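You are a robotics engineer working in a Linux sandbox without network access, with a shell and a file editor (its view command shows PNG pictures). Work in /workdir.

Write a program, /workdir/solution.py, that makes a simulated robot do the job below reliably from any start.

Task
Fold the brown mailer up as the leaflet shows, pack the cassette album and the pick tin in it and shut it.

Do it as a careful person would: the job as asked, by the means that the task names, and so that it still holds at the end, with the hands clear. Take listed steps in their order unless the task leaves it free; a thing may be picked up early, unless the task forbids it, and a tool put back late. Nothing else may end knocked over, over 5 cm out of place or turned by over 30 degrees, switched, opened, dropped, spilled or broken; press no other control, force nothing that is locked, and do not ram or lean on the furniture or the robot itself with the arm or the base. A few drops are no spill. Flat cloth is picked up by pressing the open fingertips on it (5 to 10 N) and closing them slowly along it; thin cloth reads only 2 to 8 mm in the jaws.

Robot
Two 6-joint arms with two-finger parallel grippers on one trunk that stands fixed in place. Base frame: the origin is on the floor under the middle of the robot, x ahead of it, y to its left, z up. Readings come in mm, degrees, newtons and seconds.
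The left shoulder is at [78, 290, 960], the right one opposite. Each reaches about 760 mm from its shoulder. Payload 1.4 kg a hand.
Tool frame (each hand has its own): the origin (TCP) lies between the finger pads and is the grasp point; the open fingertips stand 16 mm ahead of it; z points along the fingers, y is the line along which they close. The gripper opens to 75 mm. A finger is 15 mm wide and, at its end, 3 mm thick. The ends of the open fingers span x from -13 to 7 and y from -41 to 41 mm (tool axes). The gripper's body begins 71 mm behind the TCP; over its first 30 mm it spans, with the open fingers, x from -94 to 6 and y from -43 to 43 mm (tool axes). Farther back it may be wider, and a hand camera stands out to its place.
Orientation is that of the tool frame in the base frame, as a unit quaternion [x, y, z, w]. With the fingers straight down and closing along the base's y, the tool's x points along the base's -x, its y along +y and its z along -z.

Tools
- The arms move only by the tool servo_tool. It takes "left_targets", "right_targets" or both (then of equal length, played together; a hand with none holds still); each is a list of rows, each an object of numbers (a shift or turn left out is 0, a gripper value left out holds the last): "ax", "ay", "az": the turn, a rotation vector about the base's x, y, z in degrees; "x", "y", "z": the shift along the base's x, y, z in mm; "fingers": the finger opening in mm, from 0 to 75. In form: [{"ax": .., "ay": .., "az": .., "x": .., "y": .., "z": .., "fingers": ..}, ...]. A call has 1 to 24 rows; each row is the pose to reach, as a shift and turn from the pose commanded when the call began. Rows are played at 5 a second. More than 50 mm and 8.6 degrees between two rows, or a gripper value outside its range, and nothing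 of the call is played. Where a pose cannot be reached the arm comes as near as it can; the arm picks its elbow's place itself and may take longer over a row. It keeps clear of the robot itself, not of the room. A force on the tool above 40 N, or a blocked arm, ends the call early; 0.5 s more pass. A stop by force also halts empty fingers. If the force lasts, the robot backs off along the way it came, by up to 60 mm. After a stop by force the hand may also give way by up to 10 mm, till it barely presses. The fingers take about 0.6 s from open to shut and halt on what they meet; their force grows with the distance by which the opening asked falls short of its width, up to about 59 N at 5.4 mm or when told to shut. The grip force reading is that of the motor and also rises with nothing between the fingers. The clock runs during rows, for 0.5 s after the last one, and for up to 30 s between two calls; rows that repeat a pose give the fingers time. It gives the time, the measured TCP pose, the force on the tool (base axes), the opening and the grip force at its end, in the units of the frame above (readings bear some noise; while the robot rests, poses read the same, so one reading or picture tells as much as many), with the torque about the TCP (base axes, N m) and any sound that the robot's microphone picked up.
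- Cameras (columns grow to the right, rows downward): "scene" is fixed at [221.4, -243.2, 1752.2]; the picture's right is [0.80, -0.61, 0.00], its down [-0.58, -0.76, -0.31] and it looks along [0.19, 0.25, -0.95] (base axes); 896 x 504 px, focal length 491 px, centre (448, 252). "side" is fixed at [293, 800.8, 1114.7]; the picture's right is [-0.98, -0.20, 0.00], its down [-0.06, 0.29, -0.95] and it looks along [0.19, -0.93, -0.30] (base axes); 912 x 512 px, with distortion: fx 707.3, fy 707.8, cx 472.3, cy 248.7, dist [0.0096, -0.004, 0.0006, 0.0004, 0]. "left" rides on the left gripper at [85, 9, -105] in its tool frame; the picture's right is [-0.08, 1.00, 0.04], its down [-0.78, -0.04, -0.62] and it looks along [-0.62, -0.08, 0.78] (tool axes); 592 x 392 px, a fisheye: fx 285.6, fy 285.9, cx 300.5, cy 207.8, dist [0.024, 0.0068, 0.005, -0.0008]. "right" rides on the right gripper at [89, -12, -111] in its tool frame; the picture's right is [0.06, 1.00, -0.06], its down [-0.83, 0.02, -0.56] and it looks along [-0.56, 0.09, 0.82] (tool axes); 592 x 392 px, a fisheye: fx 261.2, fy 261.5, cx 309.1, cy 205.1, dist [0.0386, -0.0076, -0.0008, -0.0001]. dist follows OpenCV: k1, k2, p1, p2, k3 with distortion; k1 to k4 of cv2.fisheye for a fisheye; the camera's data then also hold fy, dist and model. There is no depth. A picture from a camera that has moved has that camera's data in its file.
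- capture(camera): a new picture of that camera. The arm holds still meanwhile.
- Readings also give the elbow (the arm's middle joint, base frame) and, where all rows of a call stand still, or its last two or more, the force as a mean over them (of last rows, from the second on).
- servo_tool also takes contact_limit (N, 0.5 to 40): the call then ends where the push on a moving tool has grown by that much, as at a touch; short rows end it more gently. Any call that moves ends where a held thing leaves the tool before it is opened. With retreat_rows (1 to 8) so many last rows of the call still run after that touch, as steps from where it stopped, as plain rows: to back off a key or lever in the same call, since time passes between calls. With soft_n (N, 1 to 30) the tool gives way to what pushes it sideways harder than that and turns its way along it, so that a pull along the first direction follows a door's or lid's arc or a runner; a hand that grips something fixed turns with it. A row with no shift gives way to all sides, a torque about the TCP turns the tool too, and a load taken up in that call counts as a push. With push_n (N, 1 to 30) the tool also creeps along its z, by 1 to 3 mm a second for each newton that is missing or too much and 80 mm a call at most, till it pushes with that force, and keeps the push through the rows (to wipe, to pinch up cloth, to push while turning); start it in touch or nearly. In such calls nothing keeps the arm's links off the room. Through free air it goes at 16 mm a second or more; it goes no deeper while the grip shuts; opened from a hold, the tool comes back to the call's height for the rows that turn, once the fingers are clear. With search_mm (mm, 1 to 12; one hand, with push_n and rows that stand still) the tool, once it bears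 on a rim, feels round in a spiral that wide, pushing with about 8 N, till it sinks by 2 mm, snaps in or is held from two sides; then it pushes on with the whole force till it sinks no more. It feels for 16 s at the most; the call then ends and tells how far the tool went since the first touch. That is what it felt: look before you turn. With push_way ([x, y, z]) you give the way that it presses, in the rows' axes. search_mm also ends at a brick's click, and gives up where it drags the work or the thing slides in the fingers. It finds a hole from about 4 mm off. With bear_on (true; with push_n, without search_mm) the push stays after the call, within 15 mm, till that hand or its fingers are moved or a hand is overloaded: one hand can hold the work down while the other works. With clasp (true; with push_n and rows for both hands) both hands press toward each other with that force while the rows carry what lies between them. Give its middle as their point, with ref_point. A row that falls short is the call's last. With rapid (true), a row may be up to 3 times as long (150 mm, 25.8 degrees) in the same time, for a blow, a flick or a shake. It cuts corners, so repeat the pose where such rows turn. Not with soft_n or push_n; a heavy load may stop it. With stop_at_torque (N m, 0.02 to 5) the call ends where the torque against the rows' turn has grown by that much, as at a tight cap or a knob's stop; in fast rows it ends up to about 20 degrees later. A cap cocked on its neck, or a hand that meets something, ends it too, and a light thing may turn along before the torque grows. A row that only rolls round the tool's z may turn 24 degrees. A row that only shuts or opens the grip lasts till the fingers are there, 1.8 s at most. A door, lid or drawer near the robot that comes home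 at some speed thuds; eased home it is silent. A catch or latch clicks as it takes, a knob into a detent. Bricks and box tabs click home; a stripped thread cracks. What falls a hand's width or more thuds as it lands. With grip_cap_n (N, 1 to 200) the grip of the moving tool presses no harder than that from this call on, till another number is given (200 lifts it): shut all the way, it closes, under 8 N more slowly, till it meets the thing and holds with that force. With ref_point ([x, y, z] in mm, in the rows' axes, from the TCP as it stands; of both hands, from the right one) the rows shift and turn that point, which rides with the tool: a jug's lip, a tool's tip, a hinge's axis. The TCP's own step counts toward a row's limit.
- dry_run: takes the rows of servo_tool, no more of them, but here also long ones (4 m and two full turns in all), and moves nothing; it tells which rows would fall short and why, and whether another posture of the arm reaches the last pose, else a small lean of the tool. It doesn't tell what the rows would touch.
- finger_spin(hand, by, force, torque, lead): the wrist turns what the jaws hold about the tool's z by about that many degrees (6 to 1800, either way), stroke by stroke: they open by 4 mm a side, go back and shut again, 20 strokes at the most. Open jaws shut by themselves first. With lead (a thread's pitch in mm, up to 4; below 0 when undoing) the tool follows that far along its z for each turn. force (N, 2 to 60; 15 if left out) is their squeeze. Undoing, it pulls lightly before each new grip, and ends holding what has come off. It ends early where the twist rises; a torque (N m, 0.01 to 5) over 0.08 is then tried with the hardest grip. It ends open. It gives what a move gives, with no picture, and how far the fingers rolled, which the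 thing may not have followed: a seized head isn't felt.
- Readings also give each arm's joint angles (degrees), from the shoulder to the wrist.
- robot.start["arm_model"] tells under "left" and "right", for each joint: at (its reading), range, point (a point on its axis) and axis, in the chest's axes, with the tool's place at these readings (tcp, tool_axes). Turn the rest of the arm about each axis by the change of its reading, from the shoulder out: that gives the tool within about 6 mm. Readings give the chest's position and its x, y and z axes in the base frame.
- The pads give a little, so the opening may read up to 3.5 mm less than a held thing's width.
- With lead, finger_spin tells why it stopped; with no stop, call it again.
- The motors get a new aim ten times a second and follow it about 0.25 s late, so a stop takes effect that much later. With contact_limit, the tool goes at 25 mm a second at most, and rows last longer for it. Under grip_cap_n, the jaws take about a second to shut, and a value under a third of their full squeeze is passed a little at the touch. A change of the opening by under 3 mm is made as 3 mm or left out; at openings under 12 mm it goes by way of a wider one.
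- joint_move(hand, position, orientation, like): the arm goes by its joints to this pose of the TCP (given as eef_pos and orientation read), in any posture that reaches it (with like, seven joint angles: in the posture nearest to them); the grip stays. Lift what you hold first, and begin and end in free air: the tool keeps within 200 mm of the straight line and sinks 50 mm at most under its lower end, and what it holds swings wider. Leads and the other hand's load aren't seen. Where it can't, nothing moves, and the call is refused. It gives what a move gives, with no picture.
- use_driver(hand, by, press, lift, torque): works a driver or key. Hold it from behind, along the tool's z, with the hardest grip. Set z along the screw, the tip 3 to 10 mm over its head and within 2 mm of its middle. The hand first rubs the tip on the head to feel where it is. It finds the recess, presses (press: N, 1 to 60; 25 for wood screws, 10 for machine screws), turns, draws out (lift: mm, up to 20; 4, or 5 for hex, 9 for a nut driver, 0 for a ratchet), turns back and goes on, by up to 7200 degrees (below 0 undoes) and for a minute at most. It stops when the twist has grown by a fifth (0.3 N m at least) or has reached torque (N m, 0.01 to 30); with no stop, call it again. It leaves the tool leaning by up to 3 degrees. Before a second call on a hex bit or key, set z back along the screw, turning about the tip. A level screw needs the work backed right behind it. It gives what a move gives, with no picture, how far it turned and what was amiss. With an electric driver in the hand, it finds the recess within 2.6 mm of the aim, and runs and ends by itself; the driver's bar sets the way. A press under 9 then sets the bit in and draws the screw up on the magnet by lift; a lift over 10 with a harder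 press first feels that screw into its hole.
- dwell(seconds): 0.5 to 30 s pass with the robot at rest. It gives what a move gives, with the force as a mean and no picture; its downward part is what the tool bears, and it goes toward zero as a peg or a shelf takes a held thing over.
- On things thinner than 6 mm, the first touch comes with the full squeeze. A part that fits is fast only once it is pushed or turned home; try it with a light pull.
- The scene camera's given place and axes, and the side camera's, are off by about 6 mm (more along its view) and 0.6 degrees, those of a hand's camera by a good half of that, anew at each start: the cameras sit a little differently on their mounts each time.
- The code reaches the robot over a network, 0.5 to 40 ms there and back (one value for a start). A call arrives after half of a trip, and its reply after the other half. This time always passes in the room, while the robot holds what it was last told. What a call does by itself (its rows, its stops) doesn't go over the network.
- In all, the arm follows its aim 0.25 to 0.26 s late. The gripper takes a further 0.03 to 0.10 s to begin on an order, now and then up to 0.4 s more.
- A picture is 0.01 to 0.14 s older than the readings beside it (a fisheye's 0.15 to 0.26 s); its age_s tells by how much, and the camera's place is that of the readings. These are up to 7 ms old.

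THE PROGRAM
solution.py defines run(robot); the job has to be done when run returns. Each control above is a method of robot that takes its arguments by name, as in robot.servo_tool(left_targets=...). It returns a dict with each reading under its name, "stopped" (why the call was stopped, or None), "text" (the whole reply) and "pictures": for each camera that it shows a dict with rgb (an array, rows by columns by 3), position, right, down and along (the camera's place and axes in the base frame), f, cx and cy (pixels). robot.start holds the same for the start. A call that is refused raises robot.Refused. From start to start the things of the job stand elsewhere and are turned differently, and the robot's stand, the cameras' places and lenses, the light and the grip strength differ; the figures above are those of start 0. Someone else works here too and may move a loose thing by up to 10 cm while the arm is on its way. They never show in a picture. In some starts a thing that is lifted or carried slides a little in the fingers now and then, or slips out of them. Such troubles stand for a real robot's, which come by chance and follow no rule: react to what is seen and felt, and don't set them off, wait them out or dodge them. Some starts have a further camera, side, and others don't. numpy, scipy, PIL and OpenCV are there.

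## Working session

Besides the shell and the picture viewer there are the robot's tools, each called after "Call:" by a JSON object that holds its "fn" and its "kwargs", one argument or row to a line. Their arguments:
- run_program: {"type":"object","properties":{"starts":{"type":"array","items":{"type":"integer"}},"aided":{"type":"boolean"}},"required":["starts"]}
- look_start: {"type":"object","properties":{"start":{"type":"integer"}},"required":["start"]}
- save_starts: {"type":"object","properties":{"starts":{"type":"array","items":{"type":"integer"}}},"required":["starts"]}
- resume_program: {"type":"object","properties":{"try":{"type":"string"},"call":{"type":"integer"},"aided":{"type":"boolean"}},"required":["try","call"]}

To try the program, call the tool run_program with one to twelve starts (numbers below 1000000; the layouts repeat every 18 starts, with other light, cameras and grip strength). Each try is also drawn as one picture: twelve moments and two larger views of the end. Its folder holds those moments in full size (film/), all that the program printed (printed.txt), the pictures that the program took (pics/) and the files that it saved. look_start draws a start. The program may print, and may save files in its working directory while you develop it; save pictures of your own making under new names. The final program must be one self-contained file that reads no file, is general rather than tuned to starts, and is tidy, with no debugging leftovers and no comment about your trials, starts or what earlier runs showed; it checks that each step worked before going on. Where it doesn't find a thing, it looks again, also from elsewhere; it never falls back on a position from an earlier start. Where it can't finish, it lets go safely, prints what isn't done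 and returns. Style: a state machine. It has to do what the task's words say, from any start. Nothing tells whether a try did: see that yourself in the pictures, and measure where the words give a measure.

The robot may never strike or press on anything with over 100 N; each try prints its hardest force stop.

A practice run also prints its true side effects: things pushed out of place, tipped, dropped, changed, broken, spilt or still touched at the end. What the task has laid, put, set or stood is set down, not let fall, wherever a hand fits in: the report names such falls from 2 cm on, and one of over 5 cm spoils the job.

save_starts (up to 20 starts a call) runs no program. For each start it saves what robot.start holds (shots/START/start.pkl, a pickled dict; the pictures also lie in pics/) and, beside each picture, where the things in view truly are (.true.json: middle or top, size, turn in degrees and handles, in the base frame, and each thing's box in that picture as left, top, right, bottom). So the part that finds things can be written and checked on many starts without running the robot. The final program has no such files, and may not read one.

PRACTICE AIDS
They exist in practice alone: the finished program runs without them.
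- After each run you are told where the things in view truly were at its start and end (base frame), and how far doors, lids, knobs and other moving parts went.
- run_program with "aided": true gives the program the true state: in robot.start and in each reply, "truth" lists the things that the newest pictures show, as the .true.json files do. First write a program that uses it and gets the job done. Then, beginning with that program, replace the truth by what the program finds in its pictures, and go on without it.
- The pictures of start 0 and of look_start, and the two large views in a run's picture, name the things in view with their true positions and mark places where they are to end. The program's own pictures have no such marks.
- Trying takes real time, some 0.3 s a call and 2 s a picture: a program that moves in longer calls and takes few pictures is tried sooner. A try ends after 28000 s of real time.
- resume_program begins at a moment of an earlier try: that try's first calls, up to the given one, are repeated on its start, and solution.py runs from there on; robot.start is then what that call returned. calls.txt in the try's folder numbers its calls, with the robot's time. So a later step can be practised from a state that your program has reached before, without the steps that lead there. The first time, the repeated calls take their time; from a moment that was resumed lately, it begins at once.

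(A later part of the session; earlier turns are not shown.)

Call:
{"fn": "run_program", "kwargs": {
  "starts": [37,38,40,41,42,44,45,46,48,49,50,53],
  "aided": true
}}

```text
start 37: the program ran to its end; ended at 878 s after 393 calls; force stops 0; side effects: none; picture: runs/103_start37/film.png
truly, at the start (base frame, mm): brown mailer middle [449.0, -113.0, 750.0], turned -90.0 degrees; cassette album middle [571.0, 206.0, 782.0], turned -89.0 degrees; brown mailer inside top [453.0, -113.0, 751.0], turned -90.0 degrees; pick tin middle [613.0, -450.0, 756.0], turned -142.0 degrees; brown mailer right inner wall middle [451.0, -301.0, 750.0], turned to 0.0 degrees (shut 90.0, open 0.0); brown mailer right front ear middle [363.0, -228.0, 750.0], turned to -0.0 degrees (shut 90.0, open 0.0); brown mailer right wall top middle [450.0, -268.0, 750.0], turned to 0.0 degrees (shut 90.0, open 0.0); brown mailer right outer wall middle [450.0, -235.0, 750.0], turned to -0.0 degrees (shut 90.0, open 0.0); hi-hat stand top cymbal middle [382.0, 816.0, 869.0], slid to -0.0 (shut 0.0, open 28.0); brown mailer left inner wall middle [447.0, 75.0, 750.0], turned to 0.0 degrees (shut 90.0, open 0.0)
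truly, at the end (base frame, mm): brown mailer middle [407.0, -26.0, 750.0], turned -89.0 degrees; cassette album middle [418.0, -26.0, 760.0], turned -82.0 degrees; brown mailer inside top [411.0, -26.0, 751.0], turned -89.0 degrees; pick tin middle [411.0, -28.0, 776.0], turned -179.0 degrees; brown mailer right wall top middle [409.0, -115.0, 810.0], turned to 80.4 degrees (shut 90.0, open 0.0); brown mailer right front ear middle [376.0, -115.0, 779.0], turned to 89.5 degrees (shut 90.0, open 0.0); brown mailer right outer wall middle [409.0, -118.0, 780.0], turned to 89.6 degrees (shut 90.0, open 0.0); brown mailer right inner wall middle [409.0, -111.0, 781.0], turned to 98.8 degrees (shut 90.0, open 0.0); brown mailer right lid wing middle [409.0, -107.0, 785.0], turned to 89.0 degrees (shut 90.0, open 0.0); brown mailer right back ear middle [441.0, -114.0, 778.0], turned to 89.5 degrees (shut 90.0, open 0.0); brown mailer left wall top middle [405.0, 62.0, 810.0], turned to 79.7 degrees (shut 90.0, open 0.0); brown mailer left front ear middle [372.0, 61.0, 779.0], turned to 89.5 degrees (shut 90.0, open 0.0); brown mailer left outer wall middle [405.0, 65.0, 780.0], turned to 89.6 degrees (shut 90.0, open 0.0); hi-hat stand top cymbal middle [382.0, 816.0, 869.0], slid to -0.0 (shut 0.0, open 28.0); brown mailer left inner wall middle [405.0, 58.0, 781.0], turned to 99.5 degrees (shut 90.0, open 0.0); brown mailer left lid wing middle [405.0, 54.0, 785.0], turned to 89.0 degrees (shut 90.0, open 0.0)
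truly, parts that move: brown mailer right inner wall turns from 90 (shut) to 0 (open) degrees: 0 at the start, -4.1 to 107.1 on the way, 98.8 at the end; brown mailer right front ear turns from 90 (shut) to 0 (open) degrees: -0 at the start, -35 to 155.2 on the way, 89.5 at the end; brown mailer right wall top turns from 90 (shut) to 0 (open) degrees: 0 at the start, 0 to 106.5 on the way, 80.4 at the end; brown mailer right outer wall turns from 90 (shut) to 0 (open) degrees: -0 at the start, -0 to 90.5 on the way, 89.6 at the end; hi-hat stand top cymbal slides from 0 (shut) to 28 (open) mm: -0 at the start, -0 to -0 on the way, -0 at the end; brown mailer left inner wall turns from 90 (shut) to 0 (open) degrees: 0 at the start, -3.2 to 109.1 on the way, 99.5 at the end; brown mailer front wall turns from 90 (shut) to 0 (open) degrees: 0 at the start, 0 to 148.6 on the way, 89.2 at the end; brown mailer right back ear turns from 90 (shut) to 0 (open) degrees: 0 at the start, -17.6 to 152.7 on the way, 89.5 at the end

start 38: the program ran to its end; ended at 831 s after 392 calls; force stops 0; side effects: none; picture: runs/103_start38/film.png
truly, at the start (base frame, mm): brown mailer middle [336.0, 31.0, 732.0], turned -83.0 degrees; cassette album middle [438.0, 333.0, 764.0], turned -77.0 degrees; brown mailer inside top [340.0, 31.0, 733.0], turned -83.0 degrees; pick tin middle [485.0, -270.0, 738.0], turned -80.0 degrees; brown mailer left outer wall middle [320.0, 155.0, 732.0], turned to -0.0 degrees (shut 90.0, open 0.0); brown mailer left wall top middle [316.0, 185.0, 732.0], turned to 0.0 degrees (shut 90.0, open 0.0); brown mailer left back ear middle [405.0, 161.0, 732.0], turned to 0.0 degrees (shut 90.0, open 0.0); brown mailer left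 inner wall middle [312.0, 216.0, 732.0], turned to 0.0 degrees (shut 90.0, open 0.0); brown mailer left front ear middle [236.0, 139.0, 732.0], turned to -0.0 degrees (shut 90.0, open 0.0); brown mailer left lid wing middle [494.0, 158.0, 732.0], turned to 0.0 degrees (shut 90.0, open 0.0); brown mailer back wall middle [422.0, 42.0, 732.0], turned to -0.0 degrees (shut 90.0, open 0.0); brown mailer front wall middle [251.0, 20.0, 732.0], turned to 0.0 degrees (shut 90.0, open 0.0); brown mailer lid middle [506.0, 53.0, 732.0], turned to -0.0 degrees (shut 90.0, open 0.0); brown mailer tuck flap middle [587.0, 63.0, 732.0], turned to -0.0 degrees (shut 90.0, open 0.0); brown mailer right back ear middle [436.0, -77.0, 732.0], turned to 0.0 degrees (shut 90.0, open 0.0); brown mailer right outer wall middle [352.0, -93.0, 732.0], turned to -0.0 degrees (shut 90.0, open 0.0)
truly, at the end (base frame, mm): brown mailer middle [408.0, 1.0, 732.0], turned -89.0 degrees; cassette album middle [420.0, 0.0, 742.0], turned -88.0 degrees; brown mailer inside top [412.0, 1.0, 733.0], turned -89.0 degrees; pick tin middle [400.0, -6.0, 758.0], turned -7.0 degrees; brown mailer left wall top middle [406.0, 95.0, 788.0], turned to 79.8 degrees (shut 90.0, open 0.0); brown mailer right wall top middle [409.0, -93.0, 788.0], turned to 79.9 degrees (shut 90.0, open 0.0); brown mailer left front ear middle [373.0, 94.0, 759.0], turned to 89.5 degrees (shut 90.0, open 0.0); brown mailer right front ear middle [376.0, -94.0, 759.0], turned to 89.5 degrees (shut 90.0, open 0.0); brown mailer left outer wall middle [406.0, 98.0, 760.0], turned to 89.6 degrees (shut 90.0, open 0.0); brown mailer right outer wall middle [409.0, -97.0, 760.0], turned to 89.6 degrees (shut 90.0, open 0.0);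 brown mailer left inner wall middle [406.0, 91.0, 761.0], turned to 99.4 degrees (shut 90.0, open 0.0); brown mailer left lid wing middle [407.0, 87.0, 765.0], turned to 88.9 degrees (shut 90.0, open 0.0); brown mailer right inner wall middle [409.0, -90.0, 761.0], turned to 99.3 degrees (shut 90.0, open 0.0); brown mailer right lid wing middle [409.0, -86.0, 765.0], turned to 88.9 degrees (shut 90.0, open 0.0); brown mailer left back ear middle [439.0, 95.0, 758.0], turned to 89.5 degrees (shut 90.0, open 0.0); brown mailer right back ear middle [442.0, -93.0, 758.0], turned to 89.5 degrees (shut 90.0, open 0.0)
truly, parts that move: brown mailer left outer wall turns from 90 (shut) to 0 (open) degrees: -0 at the start, -0 to 90.6 on the way, 89.6 at the end; brown mailer left wall top turns from 90 (shut) to 0 (open) degrees: 0 at the start, -0.3 to 101 on the way, 79.8 at the end; brown mailer left back ear turns from 90 (shut) to 0 (open) degrees: 0 at the start, -0.9 to 153 on the way, 89.5 at the end; brown mailer left inner wall turns from 90 (shut) to 0 (open) degrees: 0 at the start, -2.3 to 108 on the way, 99.4 at the end; brown mailer left front ear turns from 90 (shut) to 0 (open) degrees: -0 at the start, -24 to 158.8 on the way, 89.5 at the end; brown mailer left lid wing turns from 90 (shut) to 0 (open) degrees: 0 at the start, -0.6 to 161.5 on the way, 88.9 at the end; brown mailer back wall turns from 90 (shut) to 0 (open) degrees: -0 at the start, -0 to 140.4 on the way, 91 at the end; brown mailer front wall turns from 90 (shut) to 0 (open) degrees: 0 at the start, 0 to 145 on the way, 89.3 at the end

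start 40: the program ran to its end; ended at 1041 s after 501 calls; force stops 0; side effects: none; picture: runs/103_start40/film.png
truly, at the start (base frame, mm): brown mailer middle [359.0, -17.0, 748.0], turned -107.0 degrees; cassette album middle [485.0, 283.0, 784.0], turned -102.0 degrees; brown mailer inside top [363.0, -18.0, 750.0], turned -107.0 degrees; pick tin middle [513.0, -402.0, 755.0], turned 149.0 degrees; brown mailer left front ear middle [313.0, 127.0, 748.0], turned to -0.0 degrees (shut 90.0, open 0.0); brown mailer left outer wall middle [398.0, 110.0, 748.0], turned to -0.0 degrees (shut 90.0, open 0.0); brown mailer front wall middle [276.0, 9.0, 748.0], turned to 0.0 degrees (shut 90.0, open 0.0); brown mailer left wall top middle [408.0, 142.0, 748.0], turned to 0.0 degrees (shut 90.0, open 0.0); brown mailer left inner wall middle [418.0, 173.0, 748.0], turned to 0.0 degrees (shut 90.0, open 0.0); brown mailer left back ear middle [478.0, 76.0, 748.0], turned to 0.0 degrees (shut 90.0, open 0.0); brown mailer back wall middle [443.0, -43.0, 748.0], turned to -0.0 degrees (shut 90.0, open 0.0); brown mailer right front ear middle [240.0, -110.0, 748.0], turned to -0.0 degrees (shut 90.0, open 0.0); brown mailer right outer wall middle [320.0, -143.0, 748.0], turned to -0.0 degrees (shut 90.0, open 0.0); brown mailer left lid wing middle [559.0, 39.0, 748.0], turned to 0.0 degrees (shut 90.0, open 0.0); brown mailer lid middle [525.0, -68.0, 748.0], turned to -0.0 degrees (shut 90.0, open 0.0); brown mailer right back ear middle [404.0, -161.0, 748.0], turned to 0.0 degrees (shut 90.0, open 0.0)
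truly, at the end (base frame, mm): brown mailer middle [401.0, -4.0, 748.0], turned -91.0 degrees; cassette album middle [408.0, -15.0, 758.0], turned -85.0 degrees; brown mailer inside top [405.0, -4.0, 750.0], turned -91.0 degrees; pick tin middle [402.0, -8.0, 774.0], turned 178.0 degrees; brown mailer right wall top middle [399.0, -103.0, 809.0], turned to 80.0 degrees (shut 90.0, open 0.0); brown mailer right front ear middle [367.0, -102.0, 777.0], turned to 89.5 degrees (shut 90.0, open 0.0); brown mailer left wall top middle [403.0, 95.0, 809.0], turned to 80.3 degrees (shut 90.0, open 0.0); brown mailer right outer wall middle [399.0, -106.0, 778.0], turned to 89.6 degrees (shut 90.0, open 0.0); brown mailer left front ear middle [371.0, 95.0, 777.0], turned to 89.5 degrees (shut 90.0, open 0.0); brown mailer right inner wall middle [399.0, -99.0, 780.0], turned to 99.2 degrees (shut 90.0, open 0.0); brown mailer right lid wing middle [400.0, -95.0, 784.0], turned to 89.0 degrees (shut 90.0, open 0.0); brown mailer left outer wall middle [403.0, 98.0, 778.0], turned to 89.6 degrees (shut 90.0, open 0.0); brown mailer left inner wall middle [403.0, 91.0, 780.0], turned to 98.9 degrees (shut 90.0, open 0.0); brown mailer right back ear middle [431.0, -103.0, 777.0], turned to 89.5 degrees (shut 90.0, open 0.0); brown mailer left lid wing middle [403.0, 87.0, 784.0], turned to 89.0 degrees (shut 90.0, open 0.0); brown mailer left back ear middle [435.0, 94.0, 777.0], turned to 89.5 degrees (shut 90.0, open 0.0)
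truly, parts that move: brown mailer left front ear turns from 90 (shut) to 0 (open) degrees: -0 at the start, -27.9 to 159.1 on the way, 89.5 at the end; brown mailer left outer wall turns from 90 (shut) to 0 (open) degrees: -0 at the start, -0.1 to 90.4 on the way, 89.6 at the end; brown mailer front wall turns from 90 (shut) to 0 (open) degrees: 0 at the start, 0 to 146.8 on the way, 89.4 at the end; brown mailer left wall top turns from 90 (shut) to 0 (open) degrees: 0 at the start, 0 to 102.4 on the way, 80.3 at the end; brown mailer left inner wall turns from 90 (shut) to 0 (open) degrees: 0 at the start, -3.2 to 108.8 on the way, 98.9 at the end; brown mailer left back ear turns from 90 (shut) to 0 (open) degrees: 0 at the start, -6.6 to 149 on the way, 89.5 at the end; brown mailer back wall turns from 90 (shut) to 0 (open) degrees: -0 at the start, -0 to 143.5 on the way, 90.9 at the end; brown mailer right front ear turns from 90 (shut) to 0 (open) degrees: -0 at the start, -27.9 to 144.8 on the way, 89.5 at the end

start 41: the program ran to its end; ended at 892 s after 422 calls; force stops 0; side effects: none; picture: runs/103_start41/film.png
truly, at the start (base frame, mm): brown mailer middle [297.0, -27.0, 747.0], turned -103.0 degrees; cassette album middle [426.0, 261.0, 780.0], turned -85.0 degrees; brown mailer inside top [301.0, -28.0, 749.0], turned -103.0 degrees; pick tin middle [357.0, -467.0, 754.0], turned -48.0 degrees; brown mailer right back ear middle [358.0, -166.0, 747.0], turned to 0.0 degrees (shut 90.0, open 0.0); brown mailer right inner wall middle [256.0, -207.0, 747.0], turned to 0.0 degrees (shut 90.0, open 0.0); brown mailer right wall top middle [263.0, -178.0, 747.0], turned to 0.0 degrees (shut 90.0, open 0.0); brown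 mailer right outer wall middle [269.0, -148.0, 747.0], turned to 0.0 degrees (shut 90.0, open 0.0); brown mailer right lid wing middle [452.0, -170.0, 747.0], turned to 0.0 degrees (shut 90.0, open 0.0); brown mailer back wall middle [386.0, -47.0, 747.0], turned to -0.0 degrees (shut 90.0, open 0.0); brown mailer right front ear middle [182.0, -126.0, 747.0], turned to -0.0 degrees (shut 90.0, open 0.0); brown mailer lid middle [474.0, -66.0, 747.0], turned to -0.0 degrees (shut 90.0, open 0.0); brown mailer tuck flap middle [558.0, -85.0, 747.0], turned to -0.0 degrees (shut 90.0, open 0.0); brown mailer front wall middle [207.0, -7.0, 747.0], turned to 0.0 degrees (shut 90.0, open 0.0); brown mailer left inner wall middle [337.0, 154.0, 747.0], turned to 0.0 degrees (shut 90.0, open 0.0); brown mailer left wall top middle [330.0, 125.0, 747.0], turned to 0.0 degrees (shut 90.0, open 0.0)
truly, at the end (base frame, mm): brown mailer middle [403.0, 5.0, 747.0], turned -86.0 degrees; cassette album middle [420.0, 8.0, 758.0], turned -86.0 degrees; brown mailer inside top [407.0, 5.0, 749.0], turned -86.0 degrees; pick tin middle [411.0, 6.0, 775.0], turned 4.0 degrees; brown mailer left lid wing middle [450.0, 114.0, 865.0], turned to 11.2 degrees (shut 90.0, open 0.0); brown mailer left wall top middle [396.0, 99.0, 802.0], turned to 80.2 degrees (shut 90.0, open 0.0); brown mailer left front ear middle [360.0, 96.0, 773.0], turned to 89.6 degrees (shut 90.0, open 0.0); brown mailer left outer wall middle [396.0, 102.0, 774.0], turned to 89.6 degrees (shut 90.0, open 0.0); brown mailer right wall top middle [410.0, -90.0, 802.0], turned to 79.9 degrees (shut 90.0, open 0.0); brown mailer left inner wall middle [396.0, 95.0, 776.0], turned to 98.9 degrees (shut 90.0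, open 0.0); brown mailer right lid wing middle [448.0, -79.0, 864.0], turned to 88.3 degrees (shut 90.0, open 0.0); brown mailer right outer wall middle [410.0, -93.0, 774.0], turned to 89.6 degrees (shut 90.0, open 0.0); brown mailer left back ear middle [432.0, 101.0, 773.0], turned to 89.6 degrees (shut 90.0, open 0.0); brown mailer right inner wall middle [409.0, -86.0, 776.0], turned to 99.2 degrees (shut 90.0, open 0.0); brown mailer right back ear middle [446.0, -87.0, 773.0], turned to 89.6 degrees (shut 90.0, open 0.0); snare drum second tension screw middle [632.0, 470.0, 709.0], turned to -0.0 degrees (shut 0.0, open 360.0)
truly, parts that move: brown mailer right back ear turns from 90 (shut) to 0 (open) degrees: 0 at the start, -16.8 to 155.7 on the way, 89.6 at the end; brown mailer right inner wall turns from 90 (shut) to 0 (open) degrees: 0 at the start, -3 to 109.1 on the way, 99.2 at the end; brown mailer right wall top turns from 90 (shut) to 0 (open) degrees: 0 at the start, 0 to 101 on the way, 79.9 at the end; brown mailer right outer wall turns from 90 (shut) to 0 (open) degrees: 0 at the start, 0 to 91.3 on the way, 89.6 at the end; brown mailer right lid wing turns from 90 (shut) to 0 (open) degrees: 0 at the start, 0 to 159.4 on the way, 88.3 at the end; brown mailer back wall turns from 90 (shut) to 0 (open) degrees: -0 at the start, -0 to 142.3 on the way, 90.7 at the end; brown mailer right front ear turns from 90 (shut) to 0 (open) degrees: -0 at the start, -27.5 to 151.8 on the way, 89.6 at the end; brown mailer lid turns from 90 (shut) to 0 (open) degrees: -0 at the start, -1.2 to 14 on the way, 4.3 at the end

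start 42: the program ran to its end; ended at 979 s after 460 calls; force stops 0; side effects: none; picture: runs/103_start42/film.png
truly, at the start (base frame, mm): brown mailer middle [357.0, 89.0, 749.0], turned -93.0 degrees; cassette album middle [508.0, 390.0, 781.0], turned -86.0 degrees; brown mailer inside top [361.0, 89.0, 750.0], turned -93.0 degrees; pick tin middle [443.0, -272.0, 755.0], turned -27.0 degrees; brown mailer right inner wall middle [346.0, -90.0, 749.0], turned to 0.0 degrees (shut 90.0, open 0.0); brown mailer right wall top middle [348.0, -59.0, 749.0], turned to 0.0 degrees (shut 90.0, open 0.0); brown mailer right outer wall middle [350.0, -28.0, 749.0], turned to 0.0 degrees (shut 90.0, open 0.0); brown mailer right front ear middle [261.0, -18.0, 749.0], turned to -0.0 degrees (shut 90.0, open 0.0); brown mailer right back ear middle [440.0, -29.0, 749.0], turned to 0.0 degrees (shut 90.0, open 0.0); brown mailer front wall middle [266.0, 94.0, 749.0], turned to 0.0 degrees (shut 90.0, open 0.0); brown mailer back wall middle [448.0, 83.0, 749.0], turned to -0.0 degrees (shut 90.0, open 0.0); brown mailer right lid wing middle [532.0, -20.0, 749.0], turned to 0.0 degrees (shut 90.0, open 0.0); brown mailer lid middle [537.0, 78.0, 749.0], turned to -0.0 degrees (shut 90.0, open 0.0); brown mailer left outer wall middle [364.0, 206.0, 749.0], turned to 0.0 degrees (shut 90.0, open 0.0); brown mailer left front ear middle [274.0, 207.0, 749.0], turned to -0.0 degrees (shut 90.0, open 0.0); brown mailer left back ear middle [453.0, 196.0, 749.0], turned to 0.0 degrees (shut 90.0, open 0.0)
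truly, at the end (base frame, mm): brown mailer middle [405.0, 2.0, 749.0], turned -89.0 degrees; cassette album middle [400.0, 9.0, 759.0], turned 89.0 degrees; brown mailer inside top [409.0, 2.0, 750.0], turned -89.0 degrees; pick tin middle [415.0, 0.0, 776.0], turned 0.0 degrees; brown mailer right wall top middle [407.0, -84.0, 805.0], turned to 80.0 degrees (shut 90.0, open 0.0); brown mailer left lid wing middle [455.0, 101.0, 867.0], turned to 10.2 degrees (shut 90.0, open 0.0); brown mailer right lid wing middle [442.0, -76.0, 865.0], turned to 85.3 degrees (shut 90.0, open 0.0); brown mailer right front ear middle [372.0, -84.0, 775.0], turned to 89.6 degrees (shut 90.0, open 0.0); brown mailer right outer wall middle [407.0, -87.0, 777.0], turned to 89.6 degrees (shut 90.0, open 0.0); brown mailer left wall top middle [403.0, 87.0, 805.0], turned to 79.8 degrees (shut 90.0, open 0.0); brown mailer left front ear middle [368.0, 86.0, 775.0], turned to 89.6 degrees (shut 90.0, open 0.0); brown mailer right inner wall middle [407.0, -80.0, 778.0], turned to 99.2 degrees (shut 90.0, open 0.0); brown mailer left outer wall middle [403.0, 91.0, 777.0], turned to 89.6 degrees (shut 90.0, open 0.0); brown mailer left inner wall middle [403.0, 84.0, 778.0], turned to 99.3 degrees (shut 90.0, open 0.0); brown mailer right back ear middle [442.0, -83.0, 775.0], turned to 89.6 degrees (shut 90.0, open 0.0); brown mailer left back ear middle [438.0, 88.0, 775.0], turned to 89.6 degrees (shut 90.0, open 0.0)
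truly, parts that move: brown mailer right inner wall turns from 90 (shut) to 0 (open) degrees: 0 at the start, -3.3 to 107.6 on the way, 99.2 at the end; brown mailer right wall top turns from 90 (shut) to 0 (open) degrees: 0 at the start, 0 to 104.8 on the way, 80 at the end; brown mailer right outer wall turns from 90 (shut) to 0 (open) degrees: 0 at the start, 0 to 91.1 on the way, 89.6 at the end; brown mailer right front ear turns from 90 (shut) to 0 (open) degrees: -0 at the start, -27.9 to 154.6 on the way, 89.6 at the end; brown mailer right back ear turns from 90 (shut) to 0 (open) degrees: 0 at the start, -17 to 152.1 on the way, 89.6 at the end; brown mailer front wall turns from 90 (shut) to 0 (open) degrees: 0 at the start, 0 to 146.6 on the way, 89.9 at the end; brown mailer back wall turns from 90 (shut) to 0 (open) degrees: -0 at the start, -0.1 to 142.4 on the way, 90.7 at the end; brown mailer right lid wing turns from 90 (shut) to 0 (open) degrees: 0 at the start, -0.1 to 158.9 on the way, 85.3 at the end

start 44: the program ran to its end; ended at 1070 s after 460 calls; force stops 0; side effects: none; picture: runs/103_start44/film.png
truly, at the start (base frame, mm): brown mailer middle [403.0, 60.0, 751.0], turned -102.0 degrees; cassette album middle [475.0, 360.0, 784.0], turned -65.0 degrees; brown mailer inside top [406.0, 59.0, 753.0], turned -102.0 degrees; pick tin middle [582.0, -247.0, 758.0], turned -98.0 degrees; brown mailer left front ear middle [346.0, 197.0, 751.0], turned to -0.0 degrees (shut 90.0, open 0.0); brown mailer front wall middle [319.0, 78.0, 751.0], turned to 0.0 degrees (shut 90.0, open 0.0); brown mailer left outer wall middle [430.0, 187.0, 751.0], turned to -0.0 degrees (shut 90.0, open 0.0); brown mailer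 left wall top middle [437.0, 219.0, 751.0], turned to 0.0 degrees (shut 90.0, open 0.0); brown mailer left inner wall middle [444.0, 250.0, 751.0], turned to 0.0 degrees (shut 90.0, open 0.0); brown mailer right front ear middle [294.0, -41.0, 751.0], turned to -0.0 degrees (shut 90.0, open 0.0); brown mailer left back ear middle [511.0, 161.0, 751.0], turned to 0.0 degrees (shut 90.0, open 0.0); brown mailer back wall middle [486.0, 42.0, 751.0], turned to -0.0 degrees (shut 90.0, open 0.0); brown mailer right outer wall middle [375.0, -67.0, 751.0], turned to -0.0 degrees (shut 90.0, open 0.0); brown mailer right wall top middle [368.0, -99.0, 751.0], turned to 0.0 degrees (shut 90.0, open 0.0); brown mailer right back ear middle [459.0, -77.0, 751.0], turned to 0.0 degrees (shut 90.0, open 0.0); brown mailer right inner wall middle [361.0, -131.0, 751.0], turned to 0.0 degrees (shut 90.0, open 0.0)
truly, at the end (base frame, mm): brown mailer middle [402.0, 2.0, 751.0], turned -93.0 degrees; cassette album middle [419.0, 4.0, 762.0], turned -93.0 degrees; brown mailer inside top [405.0, 1.0, 753.0], turned -93.0 degrees; pick tin middle [409.0, 1.0, 778.0], turned 176.0 degrees; brown mailer right wall top middle [396.0, -95.0, 811.0], turned to 80.2 degrees (shut 90.0, open 0.0); brown mailer left wall top middle [407.0, 98.0, 811.0], turned to 79.8 degrees (shut 90.0, open 0.0); brown mailer left front ear middle [376.0, 100.0, 780.0], turned to 89.5 degrees (shut 90.0, open 0.0); brown mailer right front ear middle [365.0, -93.0, 780.0], turned to 89.5 degrees (shut 90.0, open 0.0); brown mailer right outer wall middle [396.0, -98.0, 781.0], turned to 89.6 degrees (shut 90.0, open 0.0); brown mailer left outer wall middle [407.0, 102.0, 781.0], turned to 89.6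 degrees (shut 90.0, open 0.0); brown mailer right inner wall middle [396.0, -91.0, 783.0], turned to 99.0 degrees (shut 90.0, open 0.0); brown mailer left inner wall middle [407.0, 95.0, 783.0], turned to 99.4 degrees (shut 90.0, open 0.0); brown mailer right lid wing middle [397.0, -87.0, 786.0], turned to 89.0 degrees (shut 90.0, open 0.0); brown mailer left lid wing middle [407.0, 91.0, 786.0], turned to 89.0 degrees (shut 90.0, open 0.0); brown mailer right back ear middle [427.0, -97.0, 779.0], turned to 89.5 degrees (shut 90.0, open 0.0); brown mailer left back ear middle [438.0, 97.0, 779.0], turned to 89.5 degrees (shut 90.0, open 0.0)
truly, parts that move: brown mailer left front ear turns from 90 (shut) to 0 (open) degrees: -0 at the start, -27.9 to 155.7 on the way, 89.5 at the end; brown mailer front wall turns from 90 (shut) to 0 (open) degrees: 0 at the start, 0 to 146.4 on the way, 89.3 at the end; brown mailer left outer wall turns from 90 (shut) to 0 (open) degrees: -0 at the start, -0 to 90.4 on the way, 89.6 at the end; brown mailer left wall top turns from 90 (shut) to 0 (open) degrees: 0 at the start, 0 to 103.6 on the way, 79.8 at the end; brown mailer left inner wall turns from 90 (shut) to 0 (open) degrees: 0 at the start, -3.7 to 108 on the way, 99.4 at the end; brown mailer right front ear turns from 90 (shut) to 0 (open) degrees: -0 at the start, -27.9 to 152.7 on the way, 89.5 at the end; brown mailer left back ear turns from 90 (shut) to 0 (open) degrees: 0 at the start, -7 to 148.7 on the way, 89.5 at the end; brown mailer back wall turns from 90 (shut) to 0 (open) degrees: -0 at the start, -0 to 143.6 on the way, 90.9 at the end

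start 45: the program ran to its end; ended at 862 s after 402 calls; force stops 0; side effects: none; picture: runs/103_start45/film.png
truly, at the start (base frame, mm): brown mailer middle [417.0, -45.0, 744.0], turned -89.0 degrees; cassette album middle [451.0, 272.0, 779.0], turned -82.0 degrees; brown mailer inside top [421.0, -45.0, 745.0], turned -89.0 degrees; pick tin middle [508.0, -384.0, 751.0], turned -33.0 degrees; brown mailer left front ear middle [330.0, 76.0, 744.0], turned to -0.0 degrees (shut 90.0, open 0.0); brown mailer right front ear middle [332.0, -167.0, 744.0], turned to -0.0 degrees (shut 90.0, open 0.0); brown mailer right outer wall middle [418.0, -175.0, 744.0], turned to -0.0 degrees (shut 90.0, open 0.0); brown mailer right wall top middle [419.0, -209.0, 744.0], turned to 0.0 degrees (shut 90.0, open 0.0); brown mailer left outer wall middle [416.0, 85.0, 744.0], turned to -0.0 degrees (shut 90.0, open 0.0); brown mailer right inner wall middle [419.0, -242.0, 744.0], turned to 0.0 degrees (shut 90.0, open 0.0); brown mailer left wall top middle [416.0, 119.0, 744.0], turned to 0.0 degrees (shut 90.0, open 0.0); brown mailer left inner wall middle [415.0, 152.0, 744.0], turned to 0.0 degrees (shut 90.0, open 0.0); brown mailer front wall middle [330.0, -45.0, 744.0], turned to 0.0 degrees (shut 90.0, open 0.0); brown mailer right back ear middle [505.0, -165.0, 744.0], turned to 0.0 degrees (shut 90.0, open 0.0); brown mailer left back ear middle [503.0, 77.0, 744.0], turned to 0.0 degrees (shut 90.0, open 0.0); brown mailer back wall middle [505.0, -44.0, 744.0], turned to -0.0 degrees (shut 90.0, open 0.0)
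truly, at the end (base frame, mm): brown mailer middle [404.0, -10.0, 744.0], turned -91.0 degrees; cassette album middle [416.0, -7.0, 754.0], turned 91.0 degrees; brown mailer inside top [408.0, -10.0, 745.0], turned -91.0 degrees; pick tin middle [406.0, -10.0, 771.0], turned 1.0 degrees; brown mailer right wall top middle [403.0, -106.0, 805.0], turned to 80.3 degrees (shut 90.0, open 0.0); brown mailer right front ear middle [371.0, -106.0, 773.0], turned to 89.5 degrees (shut 90.0, open 0.0); brown mailer right outer wall middle [403.0, -110.0, 774.0], turned to 89.6 degrees (shut 90.0, open 0.0); brown mailer left wall top middle [405.0, 86.0, 805.0], turned to 80.0 degrees (shut 90.0, open 0.0); brown mailer right lid wing middle [402.0, -98.0, 785.0], turned to 88.9 degrees (shut 90.0, open 0.0); brown mailer right inner wall middle [403.0, -102.0, 776.0], turned to 98.9 degrees (shut 90.0, open 0.0); brown mailer left front ear middle [373.0, 86.0, 773.0], turned to 89.5 degrees (shut 90.0, open 0.0); brown mailer left outer wall middle [405.0, 89.0, 774.0], turned to 89.6 degrees (shut 90.0, open 0.0); brown mailer right back ear middle [435.0, -106.0, 773.0], turned to 89.5 degrees (shut 90.0, open 0.0); brown mailer left lid wing middle [404.0, 78.0, 785.0], turned to 88.9 degrees (shut 90.0, open 0.0); brown mailer left inner wall middle [405.0, 82.0, 776.0], turned to 99.2 degrees (shut 90.0, open 0.0); brown mailer left back ear middle [437.0, 86.0, 773.0], turned to 89.5 degrees (shut 90.0, open 0.0)
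truly, parts that move: brown mailer left front ear turns from 90 (shut) to 0 (open) degrees: -0 at the start, -28.6 to 158.2 on the way, 89.5 at the end; brown mailer right front ear turns from 90 (shut) to 0 (open) degrees: -0 at the start, -28.6 to 151.5 on the way, 89.5 at the end; brown mailer right outer wall turns from 90 (shut) to 0 (open) degrees: -0 at the start, -0 to 90.4 on the way, 89.6 at the end; brown mailer right wall top turns from 90 (shut) to 0 (open) degrees: 0 at the start, 0 to 105.4 on the way, 80.3 at the end; brown mailer left outer wall turns from 90 (shut) to 0 (open) degrees: -0 at the start, -0 to 90.4 on the way, 89.6 at the end; brown mailer right inner wall turns from 90 (shut) to 0 (open) degrees: 0 at the start, -3.6 to 110.7 on the way, 98.9 at the end; brown mailer left wall top turns from 90 (shut) to 0 (open) degrees: 0 at the start, 0 to 102.5 on the way, 80 at the end; brown mailer left inner wall turns from 90 (shut) to 0 (open) degrees: 0 at the start, -3.5 to 109.7 on the way, 99.2 at the end

start 46: the program ran to its end; ended at 831 s after 363 calls; force stops 0; side effects: none; picture: runs/103_start46/film.png
truly, at the start (base frame, mm): brown mailer middle [448.0, 128.0, 739.0], turned -91.0 degrees; cassette album middle [489.0, 434.0, 770.0], turned -74.0 degrees; brown mailer inside top [452.0, 128.0, 740.0], turned -91.0 degrees; pick tin middle [594.0, -239.0, 745.0], turned -95.0 degrees; brown mailer left front ear middle [370.0, 250.0, 739.0], turned to -0.0 degrees (shut 90.0, open 0.0); brown mailer left inner wall middle [453.0, 320.0, 739.0], turned to 0.0 degrees (shut 90.0, open 0.0); brown mailer left wall top middle [452.0, 289.0, 739.0], turned to 0.0 degrees (shut 90.0, open 0.0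); brown mailer left outer wall middle [451.0, 257.0, 739.0], turned to -0.0 degrees (shut 90.0, open 0.0); brown mailer right inner wall middle [443.0, -65.0, 739.0], turned to 0.0 degrees (shut 90.0, open 0.0)
truly, at the end (base frame, mm): brown mailer middle [443.0, -24.0, 739.0], turned -90.0 degrees; cassette album middle [444.0, -20.0, 749.0], turned -87.0 degrees; brown mailer inside top [446.0, -24.0, 740.0], turned -90.0 degrees; pick tin middle [448.0, -23.0, 765.0], turned 178.0 degrees; brown mailer right lid wing middle [442.0, -114.0, 815.0], turned to 87.8 degrees (shut 90.0, open 0.0); brown mailer right wall top middle [443.0, -121.0, 796.0], turned to 80.4 degrees (shut 90.0, open 0.0); brown mailer right front ear middle [413.0, -121.0, 766.0], turned to 89.5 degrees (shut 90.0, open 0.0); brown mailer right outer wall middle [443.0, -125.0, 767.0], turned to 89.6 degrees (shut 90.0, open 0.0); brown mailer right inner wall middle [443.0, -118.0, 769.0], turned to 98.8 degrees (shut 90.0, open 0.0); brown mailer right back ear middle [472.0, -121.0, 765.0], turned to 89.5 degrees (shut 90.0, open 0.0); brown mailer left lid wing middle [441.0, 66.0, 815.0], turned to 87.9 degrees (shut 90.0, open 0.0); brown mailer left wall top middle [442.0, 73.0, 796.0], turned to 79.9 degrees (shut 90.0, open 0.0); brown mailer left front ear middle [412.0, 73.0, 766.0], turned to 89.5 degrees (shut 90.0, open 0.0); brown mailer left outer wall middle [442.0, 76.0, 767.0], turned to 89.6 degrees (shut 90.0, open 0.0); brown mailer left inner wall middle [442.0, 69.0, 769.0], turned to 99.2 degrees (shut 90.0, open 0.0); brown mailer tuck flap middle [399.0, -24.0, 882.0], turned to -5.5 degrees (shut 90.0, open 0.0)
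truly, parts that move: brown mailer left front ear turns from 90 (shut) to 0 (open) degrees: -0 at the start, -21.1 to 153.4 on the way, 89.5 at the end; brown mailer left inner wall turns from 90 (shut) to 0 (open) degrees: 0 at the start, -3.6 to 108.5 on the way, 99.2 at the end; brown mailer left wall top turns from 90 (shut) to 0 (open) degrees: 0 at the start, 0 to 104.7 on the way, 79.9 at the end; brown mailer left outer wall turns from 90 (shut) to 0 (open) degrees: -0 at the start, -0 to 90.5 on the way, 89.6 at the end; brown mailer right inner wall turns from 90 (shut) to 0 (open) degrees: 0 at the start, -3.3 to 110.1 on the way, 98.8 at the end; brown mailer front wall turns from 90 (shut) to 0 (open) degrees: 0 at the start, 0 to 143.9 on the way, 89.4 at the end; brown mailer left back ear turns from 90 (shut) to 0 (open) degrees: 0 at the start, -0.6 to 148.5 on the way, 89.5 at the end; brown mailer left lid wing turns from 90 (shut) to 0 (open) degrees: 0 at the start, -1.5 to 163.4 on the way, 87.9 at the end

start 48: the program did not end by itself; ended at 43 s after 27 calls; force stops 0; side effects: none; picture: runs/103_start48/film.png
truly, at the start (base frame, mm): brown mailer middle [365.0, -18.0, 747.0], turned -63.0 degrees; cassette album middle [418.0, 287.0, 783.0], turned -118.0 degrees; brown mailer inside top [368.0, -16.0, 748.0], turned -63.0 degrees; pick tin middle [489.0, -366.0, 753.0], turned -22.0 degrees; brown mailer left wall top middle [293.0, 124.0, 747.0], turned to 0.0 degrees (shut 90.0, open 0.0); brown mailer left outer wall middle [308.0, 94.0, 747.0], turned to -0.0 degrees (shut 90.0, open 0.0); brown mailer right front ear middle [338.0, -163.0, 747.0], turned to -0.0 degrees (shut 90.0, open 0.0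); brown mailer left inner wall middle [278.0, 154.0, 747.0], turned to 0.0 degrees (shut 90.0, open 0.0); brown mailer left back ear middle [391.0, 127.0, 747.0], turned to 0.0 degrees (shut 90.0, open 0.0); brown mailer right outer wall middle [421.0, -129.0, 747.0], turned to -0.0 degrees (shut 90.0, open 0.0); brown mailer right wall top middle [436.0, -159.0, 747.0], turned to 0.0 degrees (shut 90.0, open 0.0); brown mailer right inner wall middle [451.0, -189.0, 747.0], turned to 0.0 degrees (shut 90.0, open 0.0); brown mailer left front ear middle [232.0, 46.0, 747.0], turned to -0.0 degrees (shut 90.0, open 0.0); brown mailer front wall middle [284.0, -59.0, 747.0], turned to 0.0 degrees (shut 90.0, open 0.0); brown mailer back wall middle [446.0, 23.0, 747.0], turned to -0.0 degrees (shut 90.0, open 0.0); brown mailer left lid wing middle [479.0, 158.0, 747.0], turned to 0.0 degrees (shut 90.0, open 0.0)
truly, at the end (base frame, mm): brown mailer middle [365.0, -18.0, 747.0], turned -63.0 degrees; cassette album middle [418.0, 287.0, 783.0], turned -118.0 degrees; brown mailer inside top [368.0, -16.0, 748.0], turned -63.0 degrees; pick tin middle [489.0, -366.0, 753.0], turned -22.0 degrees; brown mailer right inner wall middle [451.0, -189.0, 747.0], turned to 0.0 degrees (shut 90.0, open 0.0); brown mailer right front ear middle [338.0, -163.0, 747.0], turned to -0.0 degrees (shut 90.0, open 0.0); brown mailer left inner wall middle [278.0, 154.0, 747.0], turned to 0.0 degrees (shut 90.0, open 0.0); brown mailer right wall top middle [436.0, -159.0, 747.0], turned to 0.0 degrees (shut 90.0, open 0.0); brown mailer left lid wing middle [479.0, 158.0, 747.0], turned to 0.0 degrees (shut 90.0, open 0.0); brown mailer left back ear middle [391.0, 127.0, 747.0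], turned to 0.0 degrees (shut 90.0, open 0.0); brown mailer left wall top middle [293.0, 124.0, 747.0], turned to 0.0 degrees (shut 90.0, open 0.0); brown mailer right outer wall middle [421.0, -129.0, 747.0], turned to -0.0 degrees (shut 90.0, open 0.0); snare drum second tension screw middle [581.0, 540.0, 709.0], turned to -0.0 degrees (shut 0.0, open 360.0); brown mailer left outer wall middle [308.0, 94.0, 747.0], turned to -0.0 degrees (shut 90.0, open 0.0); snare drum first tension screw middle [463.0, 700.0, 709.0], turned to -0.0 degrees (shut 0.0, open 360.0); brown mailer front wall middle [284.0, -59.0, 747.0], turned to 0.0 degrees (shut 90.0, open 0.0)
truly, parts that move: brown mailer left wall top turns from 90 (shut) to 0 (open) degrees: 0 at the start, 0 to 0 on the way, 0 at the end; brown mailer left outer wall turns from 90 (shut) to 0 (open) degrees: -0 at the start, -0 to -0 on the way, -0 at the end; brown mailer right front ear turns from 90 (shut) to 0 (open) degrees: -0 at the start, -0 to -0 on the way, -0 at the end; brown mailer left inner wall turns from 90 (shut) to 0 (open) degrees: 0 at the start, 0 to 0 on the way, 0 at the end; brown mailer left back ear turns from 90 (shut) to 0 (open) degrees: 0 at the start, 0 to 0 on the way, 0 at the end; brown mailer right outer wall turns from 90 (shut) to 0 (open) degrees: -0 at the start, -0 to -0 on the way, -0 at the end; brown mailer right wall top turns from 90 (shut) to 0 (open) degrees: 0 at the start, 0 to 0 on the way, 0 at the end; brown mailer right inner wall turns from 90 (shut) to 0 (open) degrees: 0 at the start, 0 to 0 on the way, 0 at the end

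start 49: the program ran to its end; ended at 842 s after 393 calls; force stops 0; side effects: none; picture: runs/103_start49/film.png
truly, at the start (base frame, mm): brown mailer middle [437.0, 77.0, 744.0], turned -89.0 degrees; cassette album middle [494.0, 377.0, 777.0], turned -79.0 degrees; brown mailer inside top [441.0, 77.0, 745.0], turned -89.0 degrees; pick tin middle [520.0, -260.0, 751.0], turned 12.0 degrees; brown mailer right front ear middle [357.0, -49.0, 744.0], turned to -0.0 degrees (shut 90.0, open 0.0); brown mailer front wall middle [353.0, 75.0, 744.0], turned to 0.0 degrees (shut 90.0, open 0.0); brown mailer right wall top middle [441.0, -86.0, 744.0], turned to 0.0 degrees (shut 90.0, open 0.0); brown mailer right outer wall middle [440.0, -54.0, 744.0], turned to -0.0 degrees (shut 90.0, open 0.0); brown mailer right inner wall middle [442.0, -117.0, 744.0], turned to 0.0 degrees (shut 90.0, open 0.0); brown mailer right back ear middle [523.0, -45.0, 744.0], turned to 0.0 degrees (shut 90.0, open 0.0); brown mailer left inner wall middle [432.0, 271.0, 744.0], turned to 0.0 degrees (shut 90.0, open 0.0); brown mailer left front ear middle [351.0, 199.0, 744.0], turned to -0.0 degrees (shut 90.0, open 0.0); brown mailer back wall middle [521.0, 79.0, 744.0], turned to -0.0 degrees (shut 90.0, open 0.0); hi-hat stand top cymbal middle [239.0, 973.0, 863.0], slid to -0.0 (shut 0.0, open 28.0); brown mailer left wall top middle [433.0, 240.0, 744.0], turned to 0.0 degrees (shut 90.0, open 0.0); snare drum first tension screw middle [542.0, 793.0, 706.0], turned to -0.0 degrees (shut 0.0, open 360.0)
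truly, at the end (base frame, mm): brown mailer middle [412.0, 7.0, 744.0], turned -84.0 degrees; cassette album middle [424.0, 15.0, 754.0], turned 98.0 degrees; brown mailer inside top [415.0, 8.0, 745.0], turned -84.0 degrees; pick tin middle [419.0, 5.0, 771.0], turned 6.0 degrees; brown mailer left wall top middle [401.0, 106.0, 801.0], turned to 80.1 degrees (shut 90.0, open 0.0); brown mailer left front ear middle [370.0, 103.0, 771.0], turned to 89.5 degrees (shut 90.0, open 0.0); brown mailer left outer wall middle [401.0, 110.0, 772.0], turned to 89.6 degrees (shut 90.0, open 0.0); brown mailer left inner wall middle [402.0, 102.0, 774.0], turned to 99.0 degrees (shut 90.0, open 0.0); brown mailer left lid wing middle [402.0, 98.0, 778.0], turned to 88.9 degrees (shut 90.0, open 0.0); brown mailer right wall top middle [422.0, -92.0, 801.0], turned to 81.6 degrees (shut 90.0, open 0.0); brown mailer right front ear middle [391.0, -95.0, 771.0], turned to 89.5 degrees (shut 90.0, open 0.0); brown mailer left back ear middle [431.0, 109.0, 770.0], turned to 89.5 degrees (shut 90.0, open 0.0); brown mailer right outer wall middle [423.0, -95.0, 772.0], turned to 89.6 degrees (shut 90.0, open 0.0); brown mailer right inner wall middle [422.0, -88.0, 774.0], turned to 97.6 degrees (shut 90.0, open 0.0); brown mailer right lid wing middle [422.0, -84.0, 778.0], turned to 88.9 degrees (shut 90.0, open 0.0); brown mailer right back ear middle [452.0, -88.0, 770.0], turned to 89.5 degrees (shut 90.0, open 0.0)
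truly, parts that move: brown mailer right front ear turns from 90 (shut) to 0 (open) degrees: -0 at the start, -27.9 to 153.5 on the way, 89.5 at the end; brown mailer front wall turns from 90 (shut) to 0 (open) degrees: 0 at the start, 0 to 146.8 on the way, 89.1 at the end; brown mailer right wall top turns from 90 (shut) to 0 (open) degrees: 0 at the start, 0 to 105.1 on the way, 81.6 at the end; brown mailer right outer wall turns from 90 (shut) to 0 (open) degrees: -0 at the start, -0 to 90.5 on the way, 89.6 at the end; brown mailer right inner wall turns from 90 (shut) to 0 (open) degrees: 0 at the start, -3.5 to 109.1 on the way, 97.6 at the end; brown mailer right back ear turns from 90 (shut) to 0 (open) degrees: 0 at the start, -18.4 to 151.9 on the way, 89.5 at the end; brown mailer left inner wall turns from 90 (shut) to 0 (open) degrees: 0 at the start, -3.5 to 110.4 on the way, 99 at the end; brown mailer left front ear turns from 90 (shut) to 0 (open) degrees: -0 at the start, -27.9 to 153.1 on the way, 89.5 at the end

start 50: the program ran to its end; ended at 944 s after 397 calls; force stops 1, the hardest at 42 N; side effects: none; picture: runs/103_start50/film.png
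truly, at the start (base frame, mm): brown mailer middle [300.0, -60.0, 748.0], turned -86.0 degrees; cassette album middle [384.0, 245.0, 783.0], turned -103.0 degrees; brown mailer inside top [304.0, -60.0, 749.0], turned -86.0 degrees; pick tin middle [343.0, -424.0, 754.0], turned 67.0 degrees; brown mailer left outer wall middle [292.0, 73.0, 748.0], turned to -0.0 degrees (shut 90.0, open 0.0); brown mailer right outer wall middle [309.0, -192.0, 748.0], turned to -0.0 degrees (shut 90.0, open 0.0); brown mailer right wall top middle [311.0, -225.0, 748.0], turned to 0.0 degrees (shut 90.0, open 0.0); brown mailer left front ear middle [205.0, 60.0, 748.0], turned to -0.0 degrees (shut 90.0, open 0.0); brown mailer right back ear middle [396.0, -180.0, 748.0], turned to 0.0 degrees (shut 90.0, open 0.0); brown mailer left wall top middle [290.0, 105.0, 748.0], turned to 0.0 degrees (shut 90.0, open 0.0); brown mailer right inner wall middle [313.0, -257.0, 748.0], turned to 0.0 degrees (shut 90.0, open 0.0); brown mailer left inner wall middle [288.0, 138.0, 748.0], turned to 0.0 degrees (shut 90.0, open 0.0); brown mailer left back ear middle [380.0, 72.0, 748.0], turned to 0.0 degrees (shut 90.0, open 0.0); brown mailer right front ear middle [221.0, -191.0, 748.0], turned to -0.0 degrees (shut 90.0, open 0.0); brown mailer front wall middle [212.0, -65.0, 748.0], turned to 0.0 degrees (shut 90.0, open 0.0); brown mailer right lid wing middle [485.0, -162.0, 748.0], turned to 0.0 degrees (shut 90.0, open 0.0)
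truly, at the end (base frame, mm): brown mailer middle [433.0, 4.0, 748.0], turned -117.0 degrees; cassette album middle [391.0, 190.0, 755.0], turned -65.0 degrees; brown mailer inside top [436.0, 3.0, 749.0], turned -117.0 degrees; pick tin middle [343.0, -424.0, 754.0], turned 67.0 degrees; brown mailer right lid wing middle [429.0, -114.0, 867.0], turned to 43.6 degrees (shut 90.0, open 0.0); brown mailer right wall top middle [387.0, -85.0, 807.0], turned to 80.1 degrees (shut 90.0, open 0.0); brown mailer right outer wall middle [386.0, -88.0, 777.0], turned to 89.6 degrees (shut 90.0, open 0.0); brown mailer right back ear middle [418.0, -100.0, 776.0], turned to 89.5 degrees (shut 90.0, open 0.0); snare drum second tension screw middle [588.0, 481.0, 710.0], turned to -0.0 degrees (shut 0.0, open 360.0); brown mailer left front ear middle [448.0, 109.0, 776.0], turned to 89.5 degrees (shut 90.0, open 0.0); brown mailer right inner wall middle [389.0, -81.0, 779.0], turned to 99.1 degrees (shut 90.0, open 0.0); snare drum first tension screw middle [497.0, 658.0, 710.0], turned to -0.0 degrees (shut 0.0, open 360.0); brown mailer right front ear middle [358.0, -70.0, 776.0], turned to 89.5 degrees (shut 90.0, open 0.0); brown mailer left wall top middle [478.0, 94.0, 807.0], turned to 81.6 degrees (shut 90.0, open 0.0); brown mailer left outer wall middle [479.0, 97.0, 777.0], turned to 89.6 degrees (shut 90.0, open 0.0); brown mailer left inner wall middle [476.0, 90.0, 779.0], turned to 97.7 degrees (shut 90.0, open 0.0)
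truly, parts that move: brown mailer left outer wall turns from 90 (shut) to 0 (open) degrees: -0 at the start, -0 to 90.5 on the way, 89.6 at the end; brown mailer right outer wall turns from 90 (shut) to 0 (open) degrees: -0 at the start, -0 to 90.5 on the way, 89.6 at the end; brown mailer right wall top turns from 90 (shut) to 0 (open) degrees: 0 at the start, 0 to 103.1 on the way, 80.1 at the end; brown mailer left front ear turns from 90 (shut) to 0 (open) degrees: -0 at the start, -27.7 to 153.7 on the way, 89.5 at the end; brown mailer right back ear turns from 90 (shut) to 0 (open) degrees: 0 at the start, -20.2 to 151.5 on the way, 89.5 at the end; brown mailer left wall top turns from 90 (shut) to 0 (open) degrees: 0 at the start, 0 to 101.7 on the way, 81.6 at the end; brown mailer right inner wall turns from 90 (shut) to 0 (open) degrees: 0 at the start, -3.5 to 106.6 on the way, 99.1 at the end; brown mailer left inner wall turns from 90 (shut) to 0 (open) degrees: 0 at the start, -1.5 to 109.7 on the way, 97.7 at the end

start 53: the program ran to its end; ended at 981 s after 413 calls; force stops 0; side effects: none; picture: runs/103_start53/film.png
truly, at the start (base frame, mm): brown mailer middle [342.0, -113.0, 746.0], turned -89.0 degrees; cassette album middle [436.0, 190.0, 781.0], turned -86.0 degrees; brown mailer inside top [346.0, -113.0, 747.0], turned -89.0 degrees; pick tin middle [390.0, -486.0, 752.0], turned -106.0 degrees; brown mailer left front ear middle [250.0, 3.0, 746.0], turned to -0.0 degrees (shut 90.0, open 0.0); brown mailer left wall top middle [340.0, 45.0, 746.0], turned to 0.0 degrees (shut 90.0, open 0.0); brown mailer left outer wall middle [340.0, 11.0, 746.0], turned to -0.0 degrees (shut 90.0, open 0.0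); brown mailer left inner wall middle [340.0, 78.0, 746.0], turned to 0.0 degrees (shut 90.0, open 0.0); brown mailer front wall middle [251.0, -114.0, 746.0], turned to 0.0 degrees (shut 90.0, open 0.0); brown mailer left back ear middle [431.0, 6.0, 746.0], turned to 0.0 degrees (shut 90.0, open 0.0); brown mailer right wall top middle [344.0, -271.0, 746.0], turned to 0.0 degrees (shut 90.0, open 0.0); brown mailer right front ear middle [253.0, -232.0, 746.0], turned to -0.0 degrees (shut 90.0, open 0.0); brown mailer right outer wall middle [344.0, -238.0, 746.0], turned to -0.0 degrees (shut 90.0, open 0.0); brown mailer right inner wall middle [344.0, -305.0, 746.0], turned to 0.0 degrees (shut 90.0, open 0.0); brown mailer right back ear middle [434.0, -230.0, 746.0], turned to 0.0 degrees (shut 90.0, open 0.0); brown mailer back wall middle [434.0, -112.0, 746.0], turned to -0.0 degrees (shut 90.0, open 0.0)
truly, at the end (base frame, mm): brown mailer middle [408.0, -22.0, 746.0], turned -93.0 degrees; cassette album middle [427.0, -19.0, 756.0], turned -96.0 degrees; brown mailer inside top [412.0, -22.0, 747.0], turned -93.0 degrees; pick tin middle [422.0, -18.0, 772.0], turned -2.0 degrees; brown mailer right wall top middle [403.0, -112.0, 807.0], turned to 79.8 degrees (shut 90.0, open 0.0); brown mailer right front ear middle [369.0, -111.0, 775.0], turned to 89.5 degrees (shut 90.0, open 0.0); brown mailer right outer wall middle [403.0, -116.0, 776.0], turned to 89.6 degrees (shut 90.0, open 0.0); brown mailer right inner wall middle [404.0, -109.0, 778.0], turned to 99.4 degrees (shut 90.0, open 0.0); brown mailer right lid wing middle [404.0, -104.0, 782.0], turned to 89.0 degrees (shut 90.0, open 0.0); brown mailer right back ear middle [437.0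, -114.0, 774.0], turned to 89.6 degrees (shut 90.0, open 0.0); snare drum first tension screw middle [525.0, 606.0, 708.0], turned to -0.0 degrees (shut 0.0, open 360.0); brown mailer left wall top middle [412.0, 69.0, 807.0], turned to 80.0 degrees (shut 90.0, open 0.0); brown mailer left front ear middle [378.0, 71.0, 775.0], turned to 89.5 degrees (shut 90.0, open 0.0); hi-hat stand top cymbal middle [242.0, 817.0, 866.0], slid to -0.0 (shut 0.0, open 28.0); snare drum second tension screw middle [618.0, 430.0, 708.0], turned to -0.0 degrees (shut 0.0, open 360.0); brown mailer left outer wall middle [412.0, 73.0, 776.0], turned to 89.6 degrees (shut 90.0, open 0.0)
truly, parts that move: brown mailer left front ear turns from 90 (shut) to 0 (open) degrees: -0 at the start, -27.9 to 156.6 on the way, 89.5 at the end; brown mailer left wall top turns from 90 (shut) to 0 (open) degrees: 0 at the start, 0 to 101.1 on the way, 80 at the end; brown mailer left outer wall turns from 90 (shut) to 0 (open) degrees: -0 at the start, -0 to 90.5 on the way, 89.6 at the end; brown mailer left inner wall turns from 90 (shut) to 0 (open) degrees: 0 at the start, -4.1 to 109.5 on the way, 99.2 at the end; brown mailer front wall turns from 90 (shut) to 0 (open) degrees: 0 at the start, 0 to 146.8 on the way, 89.2 at the end; brown mailer left back ear turns from 90 (shut) to 0 (open) degrees: 0 at the start, -0.8 to 149.5 on the way, 89.6 at the end; brown mailer right wall top turns from 90 (shut) to 0 (open) degrees: 0 at the start, 0 to 103.7 on the way, 79.8 at the end; brown mailer right front ear turns from 90 (shut) to 0 (open) degrees: -0 at the start, -27.9 to 151.6 on the way, 89.5 at the end
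```

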